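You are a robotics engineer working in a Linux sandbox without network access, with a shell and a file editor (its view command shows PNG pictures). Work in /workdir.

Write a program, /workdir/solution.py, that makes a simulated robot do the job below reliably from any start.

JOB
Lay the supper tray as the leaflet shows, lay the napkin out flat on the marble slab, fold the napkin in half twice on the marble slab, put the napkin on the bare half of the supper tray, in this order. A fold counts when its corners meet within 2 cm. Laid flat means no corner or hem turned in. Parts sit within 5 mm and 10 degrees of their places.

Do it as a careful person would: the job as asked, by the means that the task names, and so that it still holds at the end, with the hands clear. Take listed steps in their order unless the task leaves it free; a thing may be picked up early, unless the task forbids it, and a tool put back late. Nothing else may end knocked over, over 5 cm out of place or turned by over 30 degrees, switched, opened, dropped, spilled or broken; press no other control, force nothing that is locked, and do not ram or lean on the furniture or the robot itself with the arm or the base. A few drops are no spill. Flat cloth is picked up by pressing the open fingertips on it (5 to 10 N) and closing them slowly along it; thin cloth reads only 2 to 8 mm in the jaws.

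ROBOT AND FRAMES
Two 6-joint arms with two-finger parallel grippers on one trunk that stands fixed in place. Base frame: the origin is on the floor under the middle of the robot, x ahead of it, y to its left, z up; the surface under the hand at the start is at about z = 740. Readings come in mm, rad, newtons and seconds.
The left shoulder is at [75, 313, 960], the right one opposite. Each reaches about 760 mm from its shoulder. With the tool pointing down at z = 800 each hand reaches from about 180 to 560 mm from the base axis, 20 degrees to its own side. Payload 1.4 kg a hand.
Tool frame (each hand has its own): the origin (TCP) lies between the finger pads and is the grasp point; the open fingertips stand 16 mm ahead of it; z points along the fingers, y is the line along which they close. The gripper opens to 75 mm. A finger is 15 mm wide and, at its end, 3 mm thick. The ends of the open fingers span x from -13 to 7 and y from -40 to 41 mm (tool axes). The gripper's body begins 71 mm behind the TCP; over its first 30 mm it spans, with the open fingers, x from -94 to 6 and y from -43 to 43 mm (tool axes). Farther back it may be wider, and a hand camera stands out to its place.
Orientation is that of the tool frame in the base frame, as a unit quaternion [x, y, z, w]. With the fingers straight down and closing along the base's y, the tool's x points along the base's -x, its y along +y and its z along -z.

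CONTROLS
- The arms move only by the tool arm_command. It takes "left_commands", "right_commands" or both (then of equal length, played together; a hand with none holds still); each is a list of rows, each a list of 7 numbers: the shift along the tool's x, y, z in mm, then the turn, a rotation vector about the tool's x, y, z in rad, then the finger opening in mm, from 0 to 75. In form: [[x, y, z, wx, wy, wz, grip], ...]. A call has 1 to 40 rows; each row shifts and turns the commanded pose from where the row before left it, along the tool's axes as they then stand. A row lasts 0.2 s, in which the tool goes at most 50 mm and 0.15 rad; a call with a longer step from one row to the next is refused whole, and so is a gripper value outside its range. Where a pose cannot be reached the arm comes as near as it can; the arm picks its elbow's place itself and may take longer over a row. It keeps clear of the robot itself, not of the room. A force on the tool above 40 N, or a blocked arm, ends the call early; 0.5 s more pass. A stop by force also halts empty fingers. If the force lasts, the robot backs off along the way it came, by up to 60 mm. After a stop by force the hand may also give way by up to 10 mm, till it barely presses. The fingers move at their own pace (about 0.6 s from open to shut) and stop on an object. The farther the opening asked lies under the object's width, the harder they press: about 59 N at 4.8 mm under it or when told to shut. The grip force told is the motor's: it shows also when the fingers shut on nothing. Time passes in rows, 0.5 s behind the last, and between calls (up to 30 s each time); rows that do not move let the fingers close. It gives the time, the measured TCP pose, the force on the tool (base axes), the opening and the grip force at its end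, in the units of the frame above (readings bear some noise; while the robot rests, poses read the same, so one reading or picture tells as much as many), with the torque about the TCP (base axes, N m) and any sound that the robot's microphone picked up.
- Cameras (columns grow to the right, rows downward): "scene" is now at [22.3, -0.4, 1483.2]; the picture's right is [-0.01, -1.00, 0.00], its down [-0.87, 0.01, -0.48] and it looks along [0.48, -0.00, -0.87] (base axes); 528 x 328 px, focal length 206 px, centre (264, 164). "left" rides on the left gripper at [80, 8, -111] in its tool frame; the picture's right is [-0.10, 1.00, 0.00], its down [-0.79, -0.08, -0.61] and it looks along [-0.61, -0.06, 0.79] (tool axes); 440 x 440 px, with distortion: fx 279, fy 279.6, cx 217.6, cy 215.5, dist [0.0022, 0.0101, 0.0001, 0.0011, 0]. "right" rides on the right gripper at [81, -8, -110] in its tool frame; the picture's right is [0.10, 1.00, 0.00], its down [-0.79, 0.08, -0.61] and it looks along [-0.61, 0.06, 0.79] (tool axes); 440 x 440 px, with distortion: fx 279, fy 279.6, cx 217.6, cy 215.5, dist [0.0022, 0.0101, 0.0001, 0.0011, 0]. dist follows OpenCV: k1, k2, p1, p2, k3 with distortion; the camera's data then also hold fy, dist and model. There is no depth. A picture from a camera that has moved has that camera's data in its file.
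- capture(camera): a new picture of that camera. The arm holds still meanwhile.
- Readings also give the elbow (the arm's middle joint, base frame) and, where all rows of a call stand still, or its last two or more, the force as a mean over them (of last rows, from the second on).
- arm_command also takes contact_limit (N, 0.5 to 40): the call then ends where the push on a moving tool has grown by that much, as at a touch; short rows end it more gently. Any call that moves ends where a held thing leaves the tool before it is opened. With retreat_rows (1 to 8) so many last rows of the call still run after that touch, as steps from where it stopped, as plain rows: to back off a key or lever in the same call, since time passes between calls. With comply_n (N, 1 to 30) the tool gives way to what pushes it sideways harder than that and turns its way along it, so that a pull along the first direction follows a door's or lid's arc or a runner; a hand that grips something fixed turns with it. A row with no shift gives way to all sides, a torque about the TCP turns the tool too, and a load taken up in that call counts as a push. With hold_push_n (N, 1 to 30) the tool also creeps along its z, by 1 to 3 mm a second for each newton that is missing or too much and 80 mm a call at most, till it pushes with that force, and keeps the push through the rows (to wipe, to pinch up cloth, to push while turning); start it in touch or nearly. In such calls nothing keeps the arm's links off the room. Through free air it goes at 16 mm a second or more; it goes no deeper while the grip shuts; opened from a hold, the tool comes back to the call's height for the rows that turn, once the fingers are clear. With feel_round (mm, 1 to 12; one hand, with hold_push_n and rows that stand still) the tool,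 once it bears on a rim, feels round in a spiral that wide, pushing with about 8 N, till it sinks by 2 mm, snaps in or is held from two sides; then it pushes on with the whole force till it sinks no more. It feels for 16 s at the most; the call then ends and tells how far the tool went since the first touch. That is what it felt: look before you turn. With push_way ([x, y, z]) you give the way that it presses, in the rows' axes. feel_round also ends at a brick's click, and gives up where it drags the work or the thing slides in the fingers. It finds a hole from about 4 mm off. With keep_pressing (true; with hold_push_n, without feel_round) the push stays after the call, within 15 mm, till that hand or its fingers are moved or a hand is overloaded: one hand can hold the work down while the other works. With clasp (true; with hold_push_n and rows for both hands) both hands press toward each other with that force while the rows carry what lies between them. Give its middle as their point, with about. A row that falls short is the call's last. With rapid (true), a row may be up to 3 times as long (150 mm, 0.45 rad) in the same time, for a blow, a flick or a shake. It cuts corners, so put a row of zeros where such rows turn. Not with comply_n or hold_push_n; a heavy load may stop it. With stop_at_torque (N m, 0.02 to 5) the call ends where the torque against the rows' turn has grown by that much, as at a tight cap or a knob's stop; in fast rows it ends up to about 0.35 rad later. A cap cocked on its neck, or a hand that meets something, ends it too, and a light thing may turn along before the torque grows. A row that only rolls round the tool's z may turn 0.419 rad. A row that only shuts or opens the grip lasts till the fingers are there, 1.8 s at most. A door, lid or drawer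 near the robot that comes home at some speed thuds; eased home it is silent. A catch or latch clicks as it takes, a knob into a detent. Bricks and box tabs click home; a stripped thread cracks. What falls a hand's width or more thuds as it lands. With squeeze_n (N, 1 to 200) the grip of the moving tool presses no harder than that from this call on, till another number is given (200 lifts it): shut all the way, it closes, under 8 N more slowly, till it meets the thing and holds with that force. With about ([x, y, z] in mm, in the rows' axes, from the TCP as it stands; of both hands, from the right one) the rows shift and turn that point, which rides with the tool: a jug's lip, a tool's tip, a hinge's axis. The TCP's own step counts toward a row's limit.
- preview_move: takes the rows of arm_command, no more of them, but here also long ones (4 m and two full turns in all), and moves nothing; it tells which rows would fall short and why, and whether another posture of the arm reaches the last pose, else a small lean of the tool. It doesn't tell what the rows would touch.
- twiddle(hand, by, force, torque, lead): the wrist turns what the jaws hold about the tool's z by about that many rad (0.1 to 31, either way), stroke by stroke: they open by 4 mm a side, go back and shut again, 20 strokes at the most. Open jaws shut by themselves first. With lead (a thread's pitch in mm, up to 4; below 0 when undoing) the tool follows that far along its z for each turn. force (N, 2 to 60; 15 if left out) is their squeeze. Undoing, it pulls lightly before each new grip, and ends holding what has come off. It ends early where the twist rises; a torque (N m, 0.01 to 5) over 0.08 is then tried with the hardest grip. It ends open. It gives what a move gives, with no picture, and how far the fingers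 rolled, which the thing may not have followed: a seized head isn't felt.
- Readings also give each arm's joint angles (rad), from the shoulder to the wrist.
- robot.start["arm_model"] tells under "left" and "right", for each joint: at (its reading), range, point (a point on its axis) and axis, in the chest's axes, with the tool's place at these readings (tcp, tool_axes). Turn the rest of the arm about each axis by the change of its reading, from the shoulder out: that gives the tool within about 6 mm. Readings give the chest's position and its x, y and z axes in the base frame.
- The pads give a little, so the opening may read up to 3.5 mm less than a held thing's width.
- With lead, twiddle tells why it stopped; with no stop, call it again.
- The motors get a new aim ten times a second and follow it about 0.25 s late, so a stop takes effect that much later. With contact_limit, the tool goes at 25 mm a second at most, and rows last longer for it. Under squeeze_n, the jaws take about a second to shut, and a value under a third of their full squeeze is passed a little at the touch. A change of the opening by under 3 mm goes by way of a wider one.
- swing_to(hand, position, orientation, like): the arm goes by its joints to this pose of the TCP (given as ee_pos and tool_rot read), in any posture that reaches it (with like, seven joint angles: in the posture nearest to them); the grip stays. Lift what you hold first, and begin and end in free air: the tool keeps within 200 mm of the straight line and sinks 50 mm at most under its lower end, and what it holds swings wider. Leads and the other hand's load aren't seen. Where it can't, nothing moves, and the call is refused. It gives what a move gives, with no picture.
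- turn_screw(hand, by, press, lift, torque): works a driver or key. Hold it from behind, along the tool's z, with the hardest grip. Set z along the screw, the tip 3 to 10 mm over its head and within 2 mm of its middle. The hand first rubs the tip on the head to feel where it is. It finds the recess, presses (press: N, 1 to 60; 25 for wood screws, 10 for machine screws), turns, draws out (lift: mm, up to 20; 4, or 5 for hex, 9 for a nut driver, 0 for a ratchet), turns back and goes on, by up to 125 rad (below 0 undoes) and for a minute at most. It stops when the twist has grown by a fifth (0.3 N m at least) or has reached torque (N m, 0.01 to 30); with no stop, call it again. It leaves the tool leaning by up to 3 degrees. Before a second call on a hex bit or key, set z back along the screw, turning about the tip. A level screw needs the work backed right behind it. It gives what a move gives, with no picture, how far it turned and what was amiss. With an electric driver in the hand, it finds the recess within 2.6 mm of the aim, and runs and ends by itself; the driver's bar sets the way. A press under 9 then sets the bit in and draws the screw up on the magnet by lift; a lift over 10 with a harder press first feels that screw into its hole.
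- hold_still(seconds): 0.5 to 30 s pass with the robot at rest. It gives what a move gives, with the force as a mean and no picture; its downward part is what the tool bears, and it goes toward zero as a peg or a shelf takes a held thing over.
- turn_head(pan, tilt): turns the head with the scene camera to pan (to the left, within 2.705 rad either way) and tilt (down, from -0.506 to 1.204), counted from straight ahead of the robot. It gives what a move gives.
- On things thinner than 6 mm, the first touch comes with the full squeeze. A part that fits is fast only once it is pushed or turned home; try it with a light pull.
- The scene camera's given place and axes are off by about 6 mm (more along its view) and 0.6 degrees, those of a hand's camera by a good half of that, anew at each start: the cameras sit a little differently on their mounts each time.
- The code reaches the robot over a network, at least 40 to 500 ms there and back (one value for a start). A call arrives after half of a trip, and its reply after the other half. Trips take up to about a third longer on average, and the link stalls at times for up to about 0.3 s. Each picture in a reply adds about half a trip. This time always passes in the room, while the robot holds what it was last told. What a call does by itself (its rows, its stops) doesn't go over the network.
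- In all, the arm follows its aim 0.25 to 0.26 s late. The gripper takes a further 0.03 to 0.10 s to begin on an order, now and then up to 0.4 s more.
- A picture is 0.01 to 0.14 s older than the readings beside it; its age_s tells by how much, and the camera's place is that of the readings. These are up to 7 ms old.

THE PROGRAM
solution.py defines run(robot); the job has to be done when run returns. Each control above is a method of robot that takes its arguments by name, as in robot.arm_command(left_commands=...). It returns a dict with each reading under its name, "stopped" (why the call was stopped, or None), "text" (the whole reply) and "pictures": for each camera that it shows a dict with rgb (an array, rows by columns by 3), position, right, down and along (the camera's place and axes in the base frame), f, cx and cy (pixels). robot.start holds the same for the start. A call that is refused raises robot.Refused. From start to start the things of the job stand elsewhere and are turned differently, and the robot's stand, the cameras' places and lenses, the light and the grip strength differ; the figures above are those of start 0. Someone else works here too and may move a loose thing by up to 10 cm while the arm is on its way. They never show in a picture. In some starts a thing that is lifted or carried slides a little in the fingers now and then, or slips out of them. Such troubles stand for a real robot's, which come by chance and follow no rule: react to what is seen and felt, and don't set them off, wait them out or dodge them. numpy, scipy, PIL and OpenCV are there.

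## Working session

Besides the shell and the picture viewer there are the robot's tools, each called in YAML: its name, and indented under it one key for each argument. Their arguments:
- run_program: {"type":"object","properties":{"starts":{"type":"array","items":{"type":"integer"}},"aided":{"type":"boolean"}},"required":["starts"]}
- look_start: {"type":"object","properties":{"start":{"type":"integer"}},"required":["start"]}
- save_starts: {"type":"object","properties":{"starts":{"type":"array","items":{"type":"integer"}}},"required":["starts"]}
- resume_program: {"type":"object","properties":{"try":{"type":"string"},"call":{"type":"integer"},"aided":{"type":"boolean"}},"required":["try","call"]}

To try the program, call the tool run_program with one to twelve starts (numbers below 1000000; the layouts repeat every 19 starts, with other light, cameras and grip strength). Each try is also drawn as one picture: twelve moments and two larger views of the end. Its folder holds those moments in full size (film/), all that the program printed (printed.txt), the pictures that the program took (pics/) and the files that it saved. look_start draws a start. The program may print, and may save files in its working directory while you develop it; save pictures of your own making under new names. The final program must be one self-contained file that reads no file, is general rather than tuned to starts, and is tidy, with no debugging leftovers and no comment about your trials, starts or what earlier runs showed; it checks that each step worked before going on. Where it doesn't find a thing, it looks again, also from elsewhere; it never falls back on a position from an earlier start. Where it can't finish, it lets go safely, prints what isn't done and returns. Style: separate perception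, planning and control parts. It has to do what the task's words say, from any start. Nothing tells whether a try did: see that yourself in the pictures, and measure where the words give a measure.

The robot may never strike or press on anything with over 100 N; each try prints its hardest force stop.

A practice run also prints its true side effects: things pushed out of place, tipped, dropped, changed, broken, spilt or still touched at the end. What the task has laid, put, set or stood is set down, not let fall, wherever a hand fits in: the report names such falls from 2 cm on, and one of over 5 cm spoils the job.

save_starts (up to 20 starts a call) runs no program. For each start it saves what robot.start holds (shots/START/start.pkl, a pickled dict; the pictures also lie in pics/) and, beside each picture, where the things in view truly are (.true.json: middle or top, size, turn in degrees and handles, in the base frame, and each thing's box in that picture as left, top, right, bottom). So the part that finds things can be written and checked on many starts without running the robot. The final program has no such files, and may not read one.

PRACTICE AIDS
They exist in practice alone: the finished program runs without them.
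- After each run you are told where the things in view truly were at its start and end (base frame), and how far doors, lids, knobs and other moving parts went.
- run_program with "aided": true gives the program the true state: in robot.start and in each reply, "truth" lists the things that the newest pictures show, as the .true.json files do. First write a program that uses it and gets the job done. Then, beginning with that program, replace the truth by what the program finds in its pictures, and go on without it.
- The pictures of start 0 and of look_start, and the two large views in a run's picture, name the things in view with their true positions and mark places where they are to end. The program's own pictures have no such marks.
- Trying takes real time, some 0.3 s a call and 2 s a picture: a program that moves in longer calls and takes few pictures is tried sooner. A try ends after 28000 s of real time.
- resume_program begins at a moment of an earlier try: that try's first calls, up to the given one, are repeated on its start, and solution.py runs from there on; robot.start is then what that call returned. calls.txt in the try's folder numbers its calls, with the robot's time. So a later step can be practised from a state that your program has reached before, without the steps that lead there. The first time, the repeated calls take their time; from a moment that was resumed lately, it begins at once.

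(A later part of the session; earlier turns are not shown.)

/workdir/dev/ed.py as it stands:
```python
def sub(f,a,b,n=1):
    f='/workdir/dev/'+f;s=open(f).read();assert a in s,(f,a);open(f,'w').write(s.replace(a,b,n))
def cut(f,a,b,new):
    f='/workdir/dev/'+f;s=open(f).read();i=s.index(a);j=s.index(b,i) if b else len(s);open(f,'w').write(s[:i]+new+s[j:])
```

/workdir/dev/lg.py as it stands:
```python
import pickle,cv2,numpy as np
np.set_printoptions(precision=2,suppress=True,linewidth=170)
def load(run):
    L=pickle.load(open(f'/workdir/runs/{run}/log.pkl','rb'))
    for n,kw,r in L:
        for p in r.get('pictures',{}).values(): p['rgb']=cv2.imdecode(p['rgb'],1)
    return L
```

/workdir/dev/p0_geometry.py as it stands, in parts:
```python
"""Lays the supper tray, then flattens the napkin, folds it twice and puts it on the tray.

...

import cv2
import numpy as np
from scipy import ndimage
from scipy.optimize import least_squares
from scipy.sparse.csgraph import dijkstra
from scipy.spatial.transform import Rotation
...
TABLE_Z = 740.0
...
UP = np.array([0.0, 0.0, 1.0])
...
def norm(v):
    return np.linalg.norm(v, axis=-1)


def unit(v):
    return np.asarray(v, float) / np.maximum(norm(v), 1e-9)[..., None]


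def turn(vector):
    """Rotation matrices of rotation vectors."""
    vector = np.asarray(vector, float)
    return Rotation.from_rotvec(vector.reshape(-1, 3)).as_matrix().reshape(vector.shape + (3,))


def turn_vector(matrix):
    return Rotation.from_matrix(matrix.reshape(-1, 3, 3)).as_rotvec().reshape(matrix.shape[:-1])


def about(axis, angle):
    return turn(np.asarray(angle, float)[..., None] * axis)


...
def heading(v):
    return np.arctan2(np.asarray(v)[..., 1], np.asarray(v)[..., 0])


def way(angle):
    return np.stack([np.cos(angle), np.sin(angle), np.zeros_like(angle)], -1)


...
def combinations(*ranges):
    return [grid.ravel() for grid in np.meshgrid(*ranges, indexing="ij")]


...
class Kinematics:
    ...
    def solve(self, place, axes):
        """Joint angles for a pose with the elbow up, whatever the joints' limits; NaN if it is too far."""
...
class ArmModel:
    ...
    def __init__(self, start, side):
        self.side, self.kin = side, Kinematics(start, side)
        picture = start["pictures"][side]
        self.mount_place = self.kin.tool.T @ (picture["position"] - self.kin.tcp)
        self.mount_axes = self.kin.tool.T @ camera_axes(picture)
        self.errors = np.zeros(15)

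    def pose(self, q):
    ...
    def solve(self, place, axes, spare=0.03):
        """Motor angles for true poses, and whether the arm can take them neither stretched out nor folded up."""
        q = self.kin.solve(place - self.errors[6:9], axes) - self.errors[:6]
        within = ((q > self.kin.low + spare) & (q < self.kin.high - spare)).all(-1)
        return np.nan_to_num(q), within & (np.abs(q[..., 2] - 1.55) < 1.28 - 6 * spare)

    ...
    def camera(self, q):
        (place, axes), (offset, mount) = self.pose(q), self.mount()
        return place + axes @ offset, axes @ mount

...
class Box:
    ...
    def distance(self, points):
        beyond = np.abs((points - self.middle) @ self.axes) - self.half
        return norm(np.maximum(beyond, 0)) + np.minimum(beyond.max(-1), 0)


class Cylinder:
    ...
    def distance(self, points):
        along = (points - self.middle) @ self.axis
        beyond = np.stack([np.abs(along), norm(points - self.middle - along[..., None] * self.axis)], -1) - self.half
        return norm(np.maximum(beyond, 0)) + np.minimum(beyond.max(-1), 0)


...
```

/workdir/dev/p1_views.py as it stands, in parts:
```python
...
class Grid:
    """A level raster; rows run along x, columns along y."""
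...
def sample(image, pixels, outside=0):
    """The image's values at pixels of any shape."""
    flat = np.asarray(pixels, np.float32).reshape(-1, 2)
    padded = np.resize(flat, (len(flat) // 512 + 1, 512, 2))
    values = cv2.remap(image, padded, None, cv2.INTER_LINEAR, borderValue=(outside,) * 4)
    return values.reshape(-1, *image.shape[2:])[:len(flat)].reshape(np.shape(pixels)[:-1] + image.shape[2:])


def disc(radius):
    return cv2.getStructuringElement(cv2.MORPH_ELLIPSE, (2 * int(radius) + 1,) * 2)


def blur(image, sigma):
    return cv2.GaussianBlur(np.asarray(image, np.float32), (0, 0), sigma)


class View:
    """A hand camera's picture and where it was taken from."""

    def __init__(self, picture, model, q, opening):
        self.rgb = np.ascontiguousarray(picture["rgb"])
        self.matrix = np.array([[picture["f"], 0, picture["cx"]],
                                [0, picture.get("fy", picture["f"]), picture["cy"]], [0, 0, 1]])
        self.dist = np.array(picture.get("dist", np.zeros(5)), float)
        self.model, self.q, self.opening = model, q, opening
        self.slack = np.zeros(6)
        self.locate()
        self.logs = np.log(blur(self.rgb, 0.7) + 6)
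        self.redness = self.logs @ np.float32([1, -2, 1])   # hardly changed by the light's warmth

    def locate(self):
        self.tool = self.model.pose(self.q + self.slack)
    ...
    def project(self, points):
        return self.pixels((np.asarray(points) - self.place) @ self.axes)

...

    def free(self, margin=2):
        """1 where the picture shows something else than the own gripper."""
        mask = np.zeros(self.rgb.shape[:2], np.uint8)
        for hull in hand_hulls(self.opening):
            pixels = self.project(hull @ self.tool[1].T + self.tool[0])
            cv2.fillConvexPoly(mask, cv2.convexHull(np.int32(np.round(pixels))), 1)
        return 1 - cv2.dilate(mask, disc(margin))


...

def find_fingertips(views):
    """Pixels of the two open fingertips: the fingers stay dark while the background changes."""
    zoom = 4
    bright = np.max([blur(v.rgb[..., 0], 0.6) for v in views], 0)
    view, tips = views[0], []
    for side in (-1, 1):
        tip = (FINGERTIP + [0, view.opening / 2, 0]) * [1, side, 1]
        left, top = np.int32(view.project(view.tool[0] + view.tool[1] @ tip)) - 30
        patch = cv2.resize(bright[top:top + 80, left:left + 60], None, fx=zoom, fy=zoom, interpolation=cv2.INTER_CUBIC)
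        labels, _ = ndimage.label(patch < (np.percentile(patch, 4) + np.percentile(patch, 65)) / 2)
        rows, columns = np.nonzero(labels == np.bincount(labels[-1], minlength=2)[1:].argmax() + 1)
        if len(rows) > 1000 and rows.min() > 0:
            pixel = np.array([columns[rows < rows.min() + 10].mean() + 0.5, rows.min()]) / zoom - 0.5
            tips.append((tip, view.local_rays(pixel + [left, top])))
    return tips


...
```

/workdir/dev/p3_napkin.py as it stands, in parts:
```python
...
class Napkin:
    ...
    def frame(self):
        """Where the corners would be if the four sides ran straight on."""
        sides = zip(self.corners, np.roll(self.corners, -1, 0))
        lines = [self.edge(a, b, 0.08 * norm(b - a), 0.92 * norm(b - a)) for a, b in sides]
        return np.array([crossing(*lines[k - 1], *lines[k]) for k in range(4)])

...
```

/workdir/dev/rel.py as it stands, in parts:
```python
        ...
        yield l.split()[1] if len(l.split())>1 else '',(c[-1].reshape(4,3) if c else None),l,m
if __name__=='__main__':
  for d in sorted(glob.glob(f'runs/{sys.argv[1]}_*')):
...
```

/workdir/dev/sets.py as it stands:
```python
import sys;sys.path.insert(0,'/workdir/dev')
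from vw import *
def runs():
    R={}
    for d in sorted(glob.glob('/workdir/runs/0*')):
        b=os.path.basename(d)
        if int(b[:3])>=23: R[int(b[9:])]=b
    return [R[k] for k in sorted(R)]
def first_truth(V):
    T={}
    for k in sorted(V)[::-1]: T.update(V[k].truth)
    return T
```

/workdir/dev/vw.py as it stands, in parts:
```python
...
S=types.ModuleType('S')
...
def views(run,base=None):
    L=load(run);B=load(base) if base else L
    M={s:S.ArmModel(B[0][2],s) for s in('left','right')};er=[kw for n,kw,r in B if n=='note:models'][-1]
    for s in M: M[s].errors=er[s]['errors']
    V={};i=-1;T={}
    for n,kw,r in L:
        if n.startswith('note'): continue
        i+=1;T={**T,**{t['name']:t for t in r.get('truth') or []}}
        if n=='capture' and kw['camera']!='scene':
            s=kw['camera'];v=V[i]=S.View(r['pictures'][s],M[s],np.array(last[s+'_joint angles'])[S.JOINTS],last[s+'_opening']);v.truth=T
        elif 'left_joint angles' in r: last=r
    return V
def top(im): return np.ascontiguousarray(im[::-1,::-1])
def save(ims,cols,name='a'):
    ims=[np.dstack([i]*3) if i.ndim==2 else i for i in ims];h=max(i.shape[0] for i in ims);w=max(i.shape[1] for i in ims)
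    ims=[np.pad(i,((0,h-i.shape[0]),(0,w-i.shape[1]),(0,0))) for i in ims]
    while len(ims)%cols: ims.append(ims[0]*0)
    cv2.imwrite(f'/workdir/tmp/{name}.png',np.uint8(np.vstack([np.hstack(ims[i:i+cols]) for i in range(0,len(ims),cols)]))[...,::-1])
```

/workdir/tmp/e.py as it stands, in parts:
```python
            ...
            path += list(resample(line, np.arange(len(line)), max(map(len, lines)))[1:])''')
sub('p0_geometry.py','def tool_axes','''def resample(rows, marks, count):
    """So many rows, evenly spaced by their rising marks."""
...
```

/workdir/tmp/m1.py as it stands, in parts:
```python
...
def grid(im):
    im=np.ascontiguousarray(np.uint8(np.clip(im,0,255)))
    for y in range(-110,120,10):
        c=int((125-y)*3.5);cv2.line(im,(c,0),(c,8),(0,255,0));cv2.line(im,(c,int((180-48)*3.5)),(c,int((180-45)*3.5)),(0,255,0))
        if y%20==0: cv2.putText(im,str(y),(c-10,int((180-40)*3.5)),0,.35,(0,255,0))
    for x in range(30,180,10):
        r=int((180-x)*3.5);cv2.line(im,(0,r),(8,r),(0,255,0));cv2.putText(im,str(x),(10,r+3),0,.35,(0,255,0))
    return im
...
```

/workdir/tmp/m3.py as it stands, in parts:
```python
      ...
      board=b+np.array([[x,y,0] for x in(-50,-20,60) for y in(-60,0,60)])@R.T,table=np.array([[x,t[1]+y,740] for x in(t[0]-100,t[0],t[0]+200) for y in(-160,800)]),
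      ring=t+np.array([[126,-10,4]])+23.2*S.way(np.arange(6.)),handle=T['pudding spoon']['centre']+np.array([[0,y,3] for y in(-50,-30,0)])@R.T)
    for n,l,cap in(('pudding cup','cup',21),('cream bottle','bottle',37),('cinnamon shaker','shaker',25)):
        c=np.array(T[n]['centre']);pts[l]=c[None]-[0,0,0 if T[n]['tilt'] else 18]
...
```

```bash
cd /workdir && python3 - <<'E'
import sys;sys.path.insert(0,'dev')
from ed import *
sub('p1_views.py','''class View:
    """A hand camera's picture and where it was taken from."""
''','''class View:
    """A hand camera's picture and where it was taken from."""

    # warmth = log(R / B) and redness = log(R B / G^2) beside those of the marble, and the spread of each
    COLOURS = {"white": (0.04, -0.02, 0.13, 0.05), "pale": (0.44, -0.11, 0.09, 0.045), "wood": (0.77, -0.16, 0.1, 0.05),
               "tray": (0.8, 0.18, 0.14, 0.055), "brown": (1.3, 0, 0.19, 0.12), "red": (1.25, 0.9, 0.3, 0.2),
               "gold": (1.55, -0.95, 0.35, 0.22), "blue": (-0.75, 0.05, 0.3, 0.15)}
''')
sub('p1_views.py','''        self.logs = np.log(blur(self.rgb, 0.7) + 6)
        self.redness = self.logs @ np.float32([1, -2, 1])   # hardly changed by the light's warmth
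''','''        logs = np.log(blur(self.rgb, 0.7) + 6)
        self.warmth, self.redness = logs @ np.float32([1, 0, -1]), logs @ np.float32([1, -2, 1])
''')
sub('p1_views.py','''    def free(self, margin=2):''','''    @cached_property
    def shows(self):
        """For each colour, how likely each pixel is of it."""
        warmth, redness = self.warmth - self.model.white[0], self.redness - self.model.white[1]
        odds = np.float32([(1 + ((warmth - w) / dw) ** 2 / 4 + ((redness - r) / dr) ** 2 / 4) ** -3
                           for w, r, dw, dr in self.COLOURS.values()])
        shares = dict(zip(self.COLOURS, odds / odds.sum(0)))
        shares["white"] *= np.clip(blur(self.rgb[..., 1], 0.7) / 30 - 1, 0, 1)
        return shares

    @cached_property
    def clear(self):
        return self.free(4)

    def free(self, margin=2):''')
sub('p1_views.py','''def find_fingertips(views):''','''def find_white(views):
    """Warmth and redness that the marble has for this camera."""
    tints = np.concatenate([np.dstack([v.warmth, v.redness])[(v.clear > 0) & (v.rgb[..., 1] > 100)] for v in views])
    white = np.array([0.17, -0.03])
    for width in (0.2, 0.12, 0.08):
        white = np.median(tints[(np.abs(tints - white) < width).all(1)], 0)
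    return np.float32(white)


def find_fingertips(views):''')
sub('p0_geometry.py','import cv2\n','from functools import cached_property\n\nimport cv2\n')
sub('p0_geometry.py','from scipy.optimize import least_squares\n','')
sub('p0_geometry.py','        self.errors = np.zeros(15)\n','        self.errors, self.white = np.zeros(15), np.zeros(2)\n')
sub('vw.py','    return V\n','''    for s in M: M[s].white=S.find_white([V[k] for k in V if k<=37 and V[k].model.side==s])
    return V
''')
E
cat > dev/p2_things.py <<'E'


# ======================================================================================
# Perception: rigid things
# ======================================================================================
# A shape is a list of parts. edges(eye) of a part gives the points of its outline as seen from
# there, the way out of the outline at each, and the colour inside.

def across_sight(points, tangents, outward, eye):
    normals = unit(np.cross(tangents, points - eye))
    return normals * np.sign((normals * outward).sum(-1, keepdims=True))


class Block:
    def __init__(self, colour, half, middle=(0, 0, 0), rounding=0.0, step=12.0):
        rows = []
        for along, first, second in (np.roll(np.eye(3), k, 0) for k in range(3)):
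            count = int(2 * along @ half / step)
            for a, b, share in zip(*combinations([-1, 1], [-1, 1], (2 * np.arange(count) + 1 - count) / max(count, 1))):
                rows.append([a * first + b * second + share * along, along, a * first, b * second])
        corners, self.tangents, self.first, self.second = np.moveaxis(rows, 1, 0)
        self.colour, self.rounding, self.points = colour, rounding, corners * (np.array(half) - rounding) + middle

    def edges(self, eye):
        rays = eye - self.points
        rim = (rays * self.first).sum(1) * (rays * self.second).sum(1) < 0
        normals = across_sight(self.points, self.tangents, self.first + self.second, eye)[rim]
        return self.points[rim] + self.rounding * normals, normals, np.full(rim.sum(), self.colour)


class Oval:
    """The edge of a flat patch; with side = -1, of a hole in it."""

    def __init__(self, colour, middle, semiaxes, side=1):
        circle = way(np.arange(48) * np.pi / 24)
        self.outward, self.tangents = side * circle[:, :2] @ semiaxes, np.cross(UP, circle)[:, :2] @ semiaxes
        self.colour, self.points = colour, middle + side * self.outward

    def edges(self, eye):
        return self.points, across_sight(self.points, self.tangents, self.outward, eye), np.full(48, self.colour)


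class Lathe:
    """A turned body around its middle. Its profile has rows of radius, height and the colour from there on."""

    def __init__(self, *profile):
        self.knots = np.array([row[:2] for row in profile], float)
        self.knots[:, 1] -= self.knots[:, 1].max() / 2
        self.colours = np.array([row[2] for row in profile[:-1]])
        self.runs = np.diff(self.knots, axis=0)
        self.normals = unit(self.runs[:, ::-1] * [1, -1])
        section = cv2.fillPoly(np.zeros((400, 400), np.uint8), [np.int32(np.round(4 * self.knots + [0, 200]))], 1)
        self.core = cv2.erode(section, disc(3))

    def edges(self, eye):
        def revolve(flat, angles):
            return flat[..., :1] * way(angles) + flat[..., 1:] * UP

        found = []
        for knot, run, normal, colour in zip(self.knots, self.runs, self.normals, self.colours):
            count = int(norm(run) / 2.5)
            cosine = (normal @ knot - normal[1] * eye[2]) / (normal[0] * norm(eye[:2]) + 1e-9)
            if count and normal[0] > 0 and abs(cosine) < 1:
                shares, angles = combinations((np.arange(count) + 0.5) / count, heading(eye) + np.arccos(cosine) * np.r_[-1, 1])
                found.append((revolve(knot + np.outer(shares, run), angles), revolve(normal, angles), np.full(2 * count, colour)))
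        for k in range(1, len(self.runs)):
            angles = np.arange(0, 2 * np.pi, 2.5 / self.knots[k, 0])
            points, (below, above) = revolve(self.knots[k], angles), self.normals[k - 1:k + 1]
            first, second = [((eye - points) * revolve(normal, angles)).sum(1) > 0 for normal in (below, above)]
            rim = (first != second) & (below @ self.runs[k] < 0)
            keep = rim | (first & second & (self.colours[k - 1] != self.colours[k]))
            outward = revolve(np.where(rim[:, None], below + above, self.runs[k]), angles)
            normals = across_sight(points, way(angles + np.pi / 2), outward, eye)
            found.append((points[keep], normals[keep], self.colours[k - first[keep]]))
        points, normals, colours = [np.concatenate(part) for part in zip(*found)]
        ahead = points + unit(eye - points) * np.geomspace(1.5, 80, 24)[:, None, None]
        seen = ~sample(self.core, np.stack([4 * norm(ahead[..., :2]), 4 * ahead[..., 2] + 200], -1)).any(0)
        return points[seen], normals[seen], colours[seen]


def edge_evidence(shape, pose, view, offsets, screens):
    """For each point of the outline: its shift in pixels per shift and turn of the pose, and how much the
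    picture looks like its edge at each of the offsets."""
    place, axes = pose
    points, normals, colours = [np.concatenate(p) for p in zip(*[part.edges((view.place - place) @ axes) for part in shape])]
    levers, normals = points @ axes.T, normals @ axes.T
    rays = view.place - place - levers
    seen = sample(view.clear, view.project(place + levers)) > 0
    for screen in screens:
        seen &= screen.distance(place + levers + unit(rays) * np.arange(0, 120, 5)[:, None, None]).min(0) > 1.5
    levers, normals, colours, pixel = levers[seen], normals[seen], colours[seen], norm(rays[seen])[:, None] / view.matrix[0, 0]
    if not seen.any():
        return np.zeros((0, 6)), np.zeros((0, len(offsets)))
    lines = view.project(place + levers[:, None] + (pixel * normals)[:, None] * offsets[:, None])
    rgb = sample(np.float32(view.rgb), lines)
    slope = norm(ndimage.gaussian_filter1d(rgb, 1.6, 1, order=1))
    contrast = slope / (ndimage.uniform_filter1d(norm(rgb), 13, 1) + 40)
    sharp = (slope / (ndimage.maximum_filter1d(slope, 9, 1) + 1e-6)) ** 6
    colour = np.zeros(slope.shape)
    for name in set(colours):
        colour[colours == name] = sample(view.shows[name], lines[colours == name])
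    colour = np.pad(ndimage.uniform_filter1d(colour, 5, 1), ((0, 0), (6, 6)), "edge")
    inside, outside = colour[:, :-12], colour[:, 12:]
    clear = ndimage.minimum_filter1d(sample(view.clear, lines), 7, 1)
    evidence = clear * sharp * contrast ** 2 / (contrast ** 2 + 0.015 ** 2) * (0.1 + 0.9 * inside) * (1 - 0.5 * outside)
    return np.c_[normals, np.cross(levers, normals)] / pixel, evidence


def fit_shape(shape, guess, views, spread, frame=np.eye(3), screens=(), widths=(9, 4, 2, 1.2)):
    """The pose near a guess whose outline fits the pictures, and how well (0 to 1).

    spread tells how far the guess may be off along and about the axes of the frame."""
    (place, axes), both = guess, np.kron(np.eye(2), frame)
    prior = both @ np.diag(1 / np.square(spread)) @ both.T
    for width in widths:
        offsets = np.arange(-int(2.5 * width) - 5, int(2.5 * width) + 5.1, 0.5)
        jac, evidence = [np.concatenate(p) for p in zip(*[edge_evidence(shape, (place, axes), v, offsets, screens) for v in views])]
        if len(jac) < 15:
            return guess, 0.0
        gone, step = np.r_[place - guess[0], turn_vector(axes @ guess[1].T)], np.zeros(6)
        for sigma in width * np.geomspace(1, 0.55, 8):
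            near = evidence * np.exp(-0.5 * ((offsets - (jac @ step)[:, None]) / sigma) ** 2)
            weight = 0.3 / (near.sum(1) + 0.8) / max(sigma, 0.8) ** 2
            step = np.linalg.solve(jac.T * (weight * near.sum(1)) @ jac + prior, jac.T @ (weight * (near @ offsets)) - prior @ gone)
        place, axes = place + step[:3], turn(step[3:]) @ axes
    near = evidence * np.exp(-0.5 * ((offsets - (jac @ step)[:, None]) / 1.5) ** 2)
    return (place, axes), near.max(1).sum() / (len(near) + 10)


def lying(yaw):
    return about(UP, yaw) @ about([0, 1, 0], np.pi / 2)


class Item:
    """A thing for the tray. Its own z runs from its foot to its top, or along the spoon's handle to the bowl.

    marks are rows of height, radius and colour by which it is spotted, the most telling one first.
    grips are the heights at which it may be held, seat is its middle's place in the tray's axes."""

    def __init__(self, name, shape, marks, radius, ends, grips, seat):
        self.name, self.shape, self.marks, self.radius, self.ends, self.grips = name, shape, marks, radius, ends, grips
        self.seat, self.stands = np.array(seat, float), isinstance(shape[0], Lathe)
        self.pose = None

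    def solid(self, pose=None):
        place, axes = pose or self.pose
        return Cylinder(place + self.ends[0] * axes[:, 2], axes[:, 2], self.ends[1] - self.ends[0], self.radius)

    def vote(self, views, places, ways):
        """How well the colours in each view suit the item at each of the places, and whether the view shows it."""
        votes, seen = [], []
        for view in views:
            aside, score, clear = unit(np.cross(ways, places - view.place)), 0, 0
            for height, radius, colour in self.marks:
                pixels = view.project(places + height * ways + aside * np.r_[0.6, -0.6, 1.3 + 4 / radius, -1.3 - 4 / radius][:, None, None] * radius)
                found, free = sample(view.shows[colour], pixels), sample(view.clear, pixels)[:2].min(0)
                score = score + free * (0.4 * found[:2].mean(0) if colour == "white" else found[:2].mean(0) - found[2:].mean(0))
                clear = clear + free / len(self.marks)
            rays = view.place - places
            votes.append(score / len(self.marks))
            seen.append(clear * (rays[:, 2] > 0.3 * norm(rays)))
        return np.array(votes) * (np.array(seen) > 0), np.array(seen)

    def search(self, views, low, high, screens=()):
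        """The best fitting pose at rest within these bounds, and how well it fits."""
        grid, (key_height, key_radius, key) = Grid(low, high, 4.0), self.marks[0]
        rests = [(self.radius + lift, lying(np.radians(np.arange(0, 360, 20 if self.stands else 6))))
                 for lift in ([4] if self.stands else [3, 19])] + [(4 - self.ends[0], np.eye(3)[None])] * self.stands
        results = [(None, 0.0)]
        for height, turns in rests:
            points = grid.points(TABLE_Z + height + key_height * turns[0, 2, 2]).reshape(-1, 3)
            pixels = [view.project(points) for view in views]
            share = sum(sample(v.shows[key] * v.clear, p) for v, p in zip(views, pixels))
            share = blur((share / (0.5 + sum(sample(v.clear, p) for v, p in zip(views, pixels)))).reshape(grid.shape), key_radius / 8)
            spots, turned = combinations(np.argsort(blur(share, key_radius / 2) - share, axis=None)[:400], range(len(turns)))
            ways = turns[turned, :, 2]
            places = points[spots] - key_height * ways
            votes, seen = self.vote(views, places, ways)
            merit = votes.sum(0) / (seen.sum(0) + 0.7)
            for _ in range(2 if len(turns) == 1 else 4):
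                best = merit.argmax()
                merit[(norm(places - places[best]) < 25) & (ways @ ways[best] > 0.7)] = -1
                order = np.argsort([-share / norm(view.place - places[best]) for view, share in zip(views, seen[:, best])])
                chosen = [views[k] for k in order[:4] if seen[k, best] > 0.5]
                if chosen:
                    results.append(self.fit_at_rest((places[best], turns[turned[best]]), chosen, screens))
        return max(results, key=lambda result: result[1])

    def fit_at_rest(self, guess, views, screens=()):
        upright = guess[1][2, 2] > 0.7
        spread = [10, 10, 5, 0.12, 0.12, 1e-3] if upright else [10, 10, 5, 1e-3, 0.06, 0.3]
        return fit_shape(self.shape, guess, views, spread, about(UP, heading(guess[1][:, 2])), screens)


TRAY_FLOOR, RING_HEIGHT = 8.0, 8.0


def make_items():
    """The things in the leaflet's order."""
    cup = Lathe((0, 0, "blue"), (23.8, 0, "blue"), (23.8, 10, "blue"), (27, 19, "blue"), (28, 55, "blue"), (25, 55, "blue"),
                (25, 49, "white"), (0, 49))
    bottle = Lathe((0, 0, "white"), (19, 0, "white"), (19, 48, "white"), (11, 64, "white"), (11.5, 71, "gold"),
                   (11.5, 80, "gold"), (0, 80))
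    shaker = Lathe((0, 0, "brown"), (15, 0, "brown"), (15, 44, "white"), (15.5, 54, "white"), (8, 58, "white"), (0, 58))
    spoon = [Block("red", [5, 6, 46], rounding=2.5, step=3), Oval("white", [0, 0, 82], [[0, 14.5, 0], [0, 0, 21]])]
    return [Item("cup", [cup], [(5, 27, "blue"), (-15, 24, "blue")], 27.5, (-27.5, 27.5), [12, 3], [122, 64, 35.5]),
            Item("bottle", [bottle], [(36, 11, "gold"), (0, 19, "white"), (-25, 19, "white")], 19, (-40, 40), [0, -9],
                 [126, -10, 48]),
            Item("shaker", [shaker], [(-7, 15, "brown"), (-22, 15, "brown"), (22, 15, "white")], 15.3, (-29, 29), [7, -1],
                 [126, -74, 37]),
            Item("spoon", spoon, [(h, 6, "red") for h in (0, -40, -20, 20, 40)] + [(82, 14, "white")], 6, (-46, 103), [4, -6],
                 [64, -22, 23])]
E
cat > dev/t_items.py <<'E'
import sys,time;sys.path.insert(0,'/workdir/dev')
from sets import *
NM=dict(cup='pudding cup',bottle='cream bottle',shaker='cinnamon shaker',spoon='pudding spoon')
def draw(shape,pose,w,half=70,k=2):
    c=w.project(pose[0]);M=np.float32([[k,0,k*(half-c[0])],[0,k,k*(half-c[1])]]);im=cv2.warpAffine(w.rgb,M,(int(2*half*k),)*2,flags=cv2.INTER_CUBIC)
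    for part in shape:
        for p in w.project(part.edges((w.place-pose[0])@pose[1])[0]@pose[1].T+pose[0]):
            u,v=np.int32(np.round(M@[*p,1]))
            if 0<=u<im.shape[1] and 0<=v<im.shape[0]: im[v,u]=(0,255,0)
    return im
if __name__=='__main__':
  for run in sys.argv[1:] or runs():
    V=views(run);W=[V[k] for k in V if k<=37];T=first_truth(V);t=T['supper tray']['centre'];o=run[9:];t0=time.time()
    for it in S.make_items():
        pose,q=it.search(W,[120,t[1]+100],[760,t[1]+930])
        if pose is None: o+=' NONE';continue
        e=pose[0]+(28.5*pose[1][:,2] if it.name=='spoon' else 0)-T[NM[it.name]]['centre']
        o+=f" | {it.name[:2]} {q:.2f} {e.round().astype(int)} t{np.degrees(np.arccos(pose[1][2,2])):.0f}/{T[NM[it.name]]['tilt']}"
    print(o,round(time.time()-t0,1))
E
OMP_NUM_THREADS=1 python3 dev/t_items.py
```

```text
0 | cu 0.49 [ 0 -2 -7] t0/0 | bo 0.51 [ 0 -1 -4] t1/0 | sh 0.47 [-1 -2 -4] t2/0 | sp 0.58 [-1 -1 -1] t89/0 2.7
2 | cu 0.78 [-2 10 -2] t89/90 | bo 0.60 [-3 12  3] t2/0 | sh 0.49 [-3 11 -2] t3/0 | sp 0.74 [-6  8  3] t89/0 2.6
3 | cu 0.65 [ 0  3 -2] t1/0 | bo 0.71 [-3  2  2] t92/90 | sh 0.55 [-1  3 -1] t91/89 | sp 0.62 [-2  2  3] t89/0 2.5
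5 | cu 0.45 [  4 -11  -5] t0/0 | bo 0.56 [  5 -11  -4] t1/0 | sh 0.30 [-231  102  -10] t90/0 | sp 0.61 [  4 -12   4] t90/0 2.6
7 | cu 0.57 [-3  2 -2] t1/0 | bo 0.64 [-1  4  0] t1/0 | sh 0.54 [ 0  3 -4] t2/0 | sp 0.65 [-2  4 -1] t88/0 2.8
8 | cu 0.59 [-3  3 -3] t1/0 | bo 0.39 [-4  2  3] t0/0 | sh 0.37 [-5  3 -2] t1/0 | sp 0.54 [-4  3  6] t90/0 2.9
9 | cu 0.67 [ 7 -6 -5] t1/0 | bo 0.62 [ -2 -13  -1] t88/90 | sh 0.47 [ 4  7 -3] t85/89 | sp 0.69 [ 3 -7  0] t88/0 2.9
10 | cu 0.59 [-2  1 -4] t1/0 | bo 0.57 [-1  1 -4] t1/0 | sh 0.41 [ 0  3 -5] t1/0 | sp 0.59 [-3  2  0] t88/0 2.9
13 | cu 0.58 [ 1  2 -4] t1/0 | bo 0.40 [-1  1 -2] t1/0 | sh 0.40 [0 3 2] t2/0 | sp 0.62 [-1  2  2] t88/0 2.6
14 | cu 0.60 [-6  7 -2] t2/0 | bo 0.65 [-3  8 -4] t92/90 | sh 0.46 [-6  6 -2] t1/0 | sp 0.75 [-7  5  6] t91/0 3.0
17 | cu 0.70 [-3  4 -4] t1/0 | bo 0.50 [-4  3 -3] t1/0 | sh 0.19 [ 220 -395  -18] t87/0 | sp 0.63 [-4  1 -1] t89/0 2.9
18 | cu 0.45 [-5  3 -2] t2/0 | bo 0.46 [-5  3  0] t2/0 | sh 0.52 [-1  6 -4] t2/0 | sp 0.56 [-4  5  4] t88/0 2.8
19 | cu 0.56 [-1 -2 -6] t1/0 | bo 0.67 [ 0 -2 -4] t1/0 | sh 0.47 [-1 -2 -3] t1/0 | sp 0.56 [-1 -2  0] t89/0 2.8
20 | cu 0.68 [ 3  2 -8] t16/17 | bo 0.26 [ 6 -6 -3] t13/0 | sh 0.28 [-206   95   -9] t90/0 | sp 0.65 [-2 -1  1] t89/0 2.9
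21 | cu 0.76 [-3 11 -1] t89/90 | bo 0.59 [-4 13  0] t1/0 | sh 0.51 [-4 12 -2] t2/0 | sp 0.78 [-6  8  4] t89/0 2.6
22 | cu 0.66 [-1 -1  0] t1/0 | bo 0.70 [0 2 0] t91/90 | sh 0.55 [ 0  2 -1] t92/89 | sp 0.69 [-1  1  1] t89/0 2.6
23 | cu 0.58 [-3  2 -1] t1/0 | bo 0.60 [ 2  4 -4] t1/0 | sh 0.49 [ 4  5 -6] t2/0 | sp 0.61 [-1  0  5] t90/0 3.0
26 | cu 0.55 [-1  1  0] t1/0 | bo 0.63 [0 4 0] t1/0 | sh 0.49 [ 2  3 -3] t2/0 | sp 0.67 [-1  4 -2] t88/0 2.8
27 | cu 0.64 [-3  5 -3] t2/0 | bo 0.50 [-3  5 -3] t1/0 | sh 0.40 [-3  4 -4] t2/0 | sp 0.58 [-4  4  6] t91/0 2.9
29 | cu 0.52 [-2  2 -4] t1/0 | bo 0.57 [-2  3 -3] t1/0 | sh 0.45 [-1  5 -4] t3/0 | sp 0.61 [-3  3  0] t88/0 2.8
32 | cu 0.59 [ 0  2 -3] t2/0 | bo 0.39 [-1  2 -2] t2/0 | sh 0.39 [0 3 1] t1/0 | sp 0.59 [-1  2  1] t88/0 2.8
33 | cu 0.60 [-5  8 -2] t2/0 | bo 0.65 [-3  9 -1] t91/90 | sh 0.46 [-5  7 -1] t1/0 | sp 0.70 [-6  8  2] t88/0 3.0
36 | cu 0.68 [ 0 -2 -4] t1/0 | bo 0.47 [-1 -2 -2] t1/0 | sh 0.27 [-152  130  -10] t90/0 | sp 0.66 [-1 -3  0] t88/0 2.6
```

```bash
cd /workdir && cat > tmp/m4.py <<'E'
import sys;sys.path.insert(0,'dev')
from t_items import *
out=[]
for run in('030_start5','030_start2'):
    V=views(run);T=first_truth(V)
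    for it in S.make_items():
        c=np.array(T[NM[it.name]]['centre']);W=sorted([V[k] for k in V if k>47],key=lambda w:S.norm(w.project(c)-[218,115]))[:3]
        pose,q=it.search(W,c-60,c+60);print(run,it.name,q,pose[0]-c,pose[1][:,2])
        for w in W:
            p,q=S.fit_shape(it.shape,pose,[w],[10,10,10,.1,.1,.1]);print('   ',round(q,2),(p[0]-pose[0])@w.axes,p[1][:,2]);out.append(draw(it.shape,p,w,*((150,1) if it.name=='spoon' else (75,2))))
save(out,6)
E
python3 tmp/m4.py
```

```text
030_start5 cup 0.6163507602907052 [  4.46 -10.26  -3.65] [0.01 0.   1.  ]
    0.62 [ 0.05 -0.49  1.63] [0.   0.04 1.  ]
    0.57 [-0.29 -0.44  2.89] [-0.    0.01  1.  ]
    0.73 [-1.61 -0.43  5.41] [ 0.01 -0.01  1.  ]
030_start5 bottle 0.4642477217643428 [  5.79 -10.21  -2.06] [0.01 0.   1.  ]
    0.65 [ 0.88 -2.    5.49] [0.01 0.   1.  ]
    0.49 [ 0.15 -1.14  0.8 ] [0.01 0.01 1.  ]
    0.55 [-0.84 -1.62  2.12] [0.01 0.01 1.  ]
030_start5 shaker 0.10241483883800923 [-66.87  21.34 -13.65] [-0. -1.  0.]
    0.1 [ 1.27 -2.45  3.34] [-0.02 -1.   -0.01]
    0.07 [-2.65  0.93 -2.43] [-0.02 -1.    0.01]
    0.09 [-6.64 -7.89  1.4 ] [ 0.01 -1.    0.01]
030_start5 spoon 0.6387012363176022 [  0.14 -38.19  -3.33] [0.18 0.98 0.02]
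    0.6 [ 0.31 -0.18 -1.87] [0.17 0.98 0.04]
    0.56 [ 3.31  1.22 -2.31] [0.23 0.97 0.02]
    0.64 [-0.33  0.48 -1.16] [0.17 0.99 0.03]
030_start2 cup 0.5425878132498992 [-1.25  7.99  1.81] [ 0.95 -0.32 -0.04]
    0.65 [-1.43  0.02 -0.03] [ 0.95 -0.3  -0.1 ]
    0.67 [-1.95 -1.4   0.17] [ 0.95 -0.32  0.04]
    0.74 [0.9  0.24 0.  ] [ 0.95 -0.33  0.  ]
030_start2 bottle 0.4508527078392199 [-4.06  8.75  4.56] [ 0.01 -0.01  1.  ]
    0.46 [ 0.5  -0.74  5.03] [0.   0.03 1.  ]
    0.59 [ 0.93 -2.09  3.61] [0.04 0.   1.  ]
    0.46 [-1.37 -3.07  1.52] [-0.07  0.03  1.  ]
030_start2 shaker 0.280710219551393 [-2.02  8.94  3.31] [-0.03 -0.    1.  ]
    0.43 [-0.17 -1.21  3.  ] [-0.01 -0.02  1.  ]
    0.1 [ 4.15 -4.76  0.13] [-0.06 -0.    1.  ]
    0.34 [ 0.   -0.21  0.11] [-0.03 -0.    1.  ]
030_start2 spoon 0.65814979399238 [-13.19 -14.89   2.15] [0.32 0.95 0.03]
    0.64 [-0.31  1.48 -3.29] [ 0.35  0.94 -0.  ]
    0.68 [-0.83  0.73  0.54] [0.32 0.95 0.01]
    0.54 [ 0.35  2.74 -2.3 ] [0.35 0.94 0.02]
```

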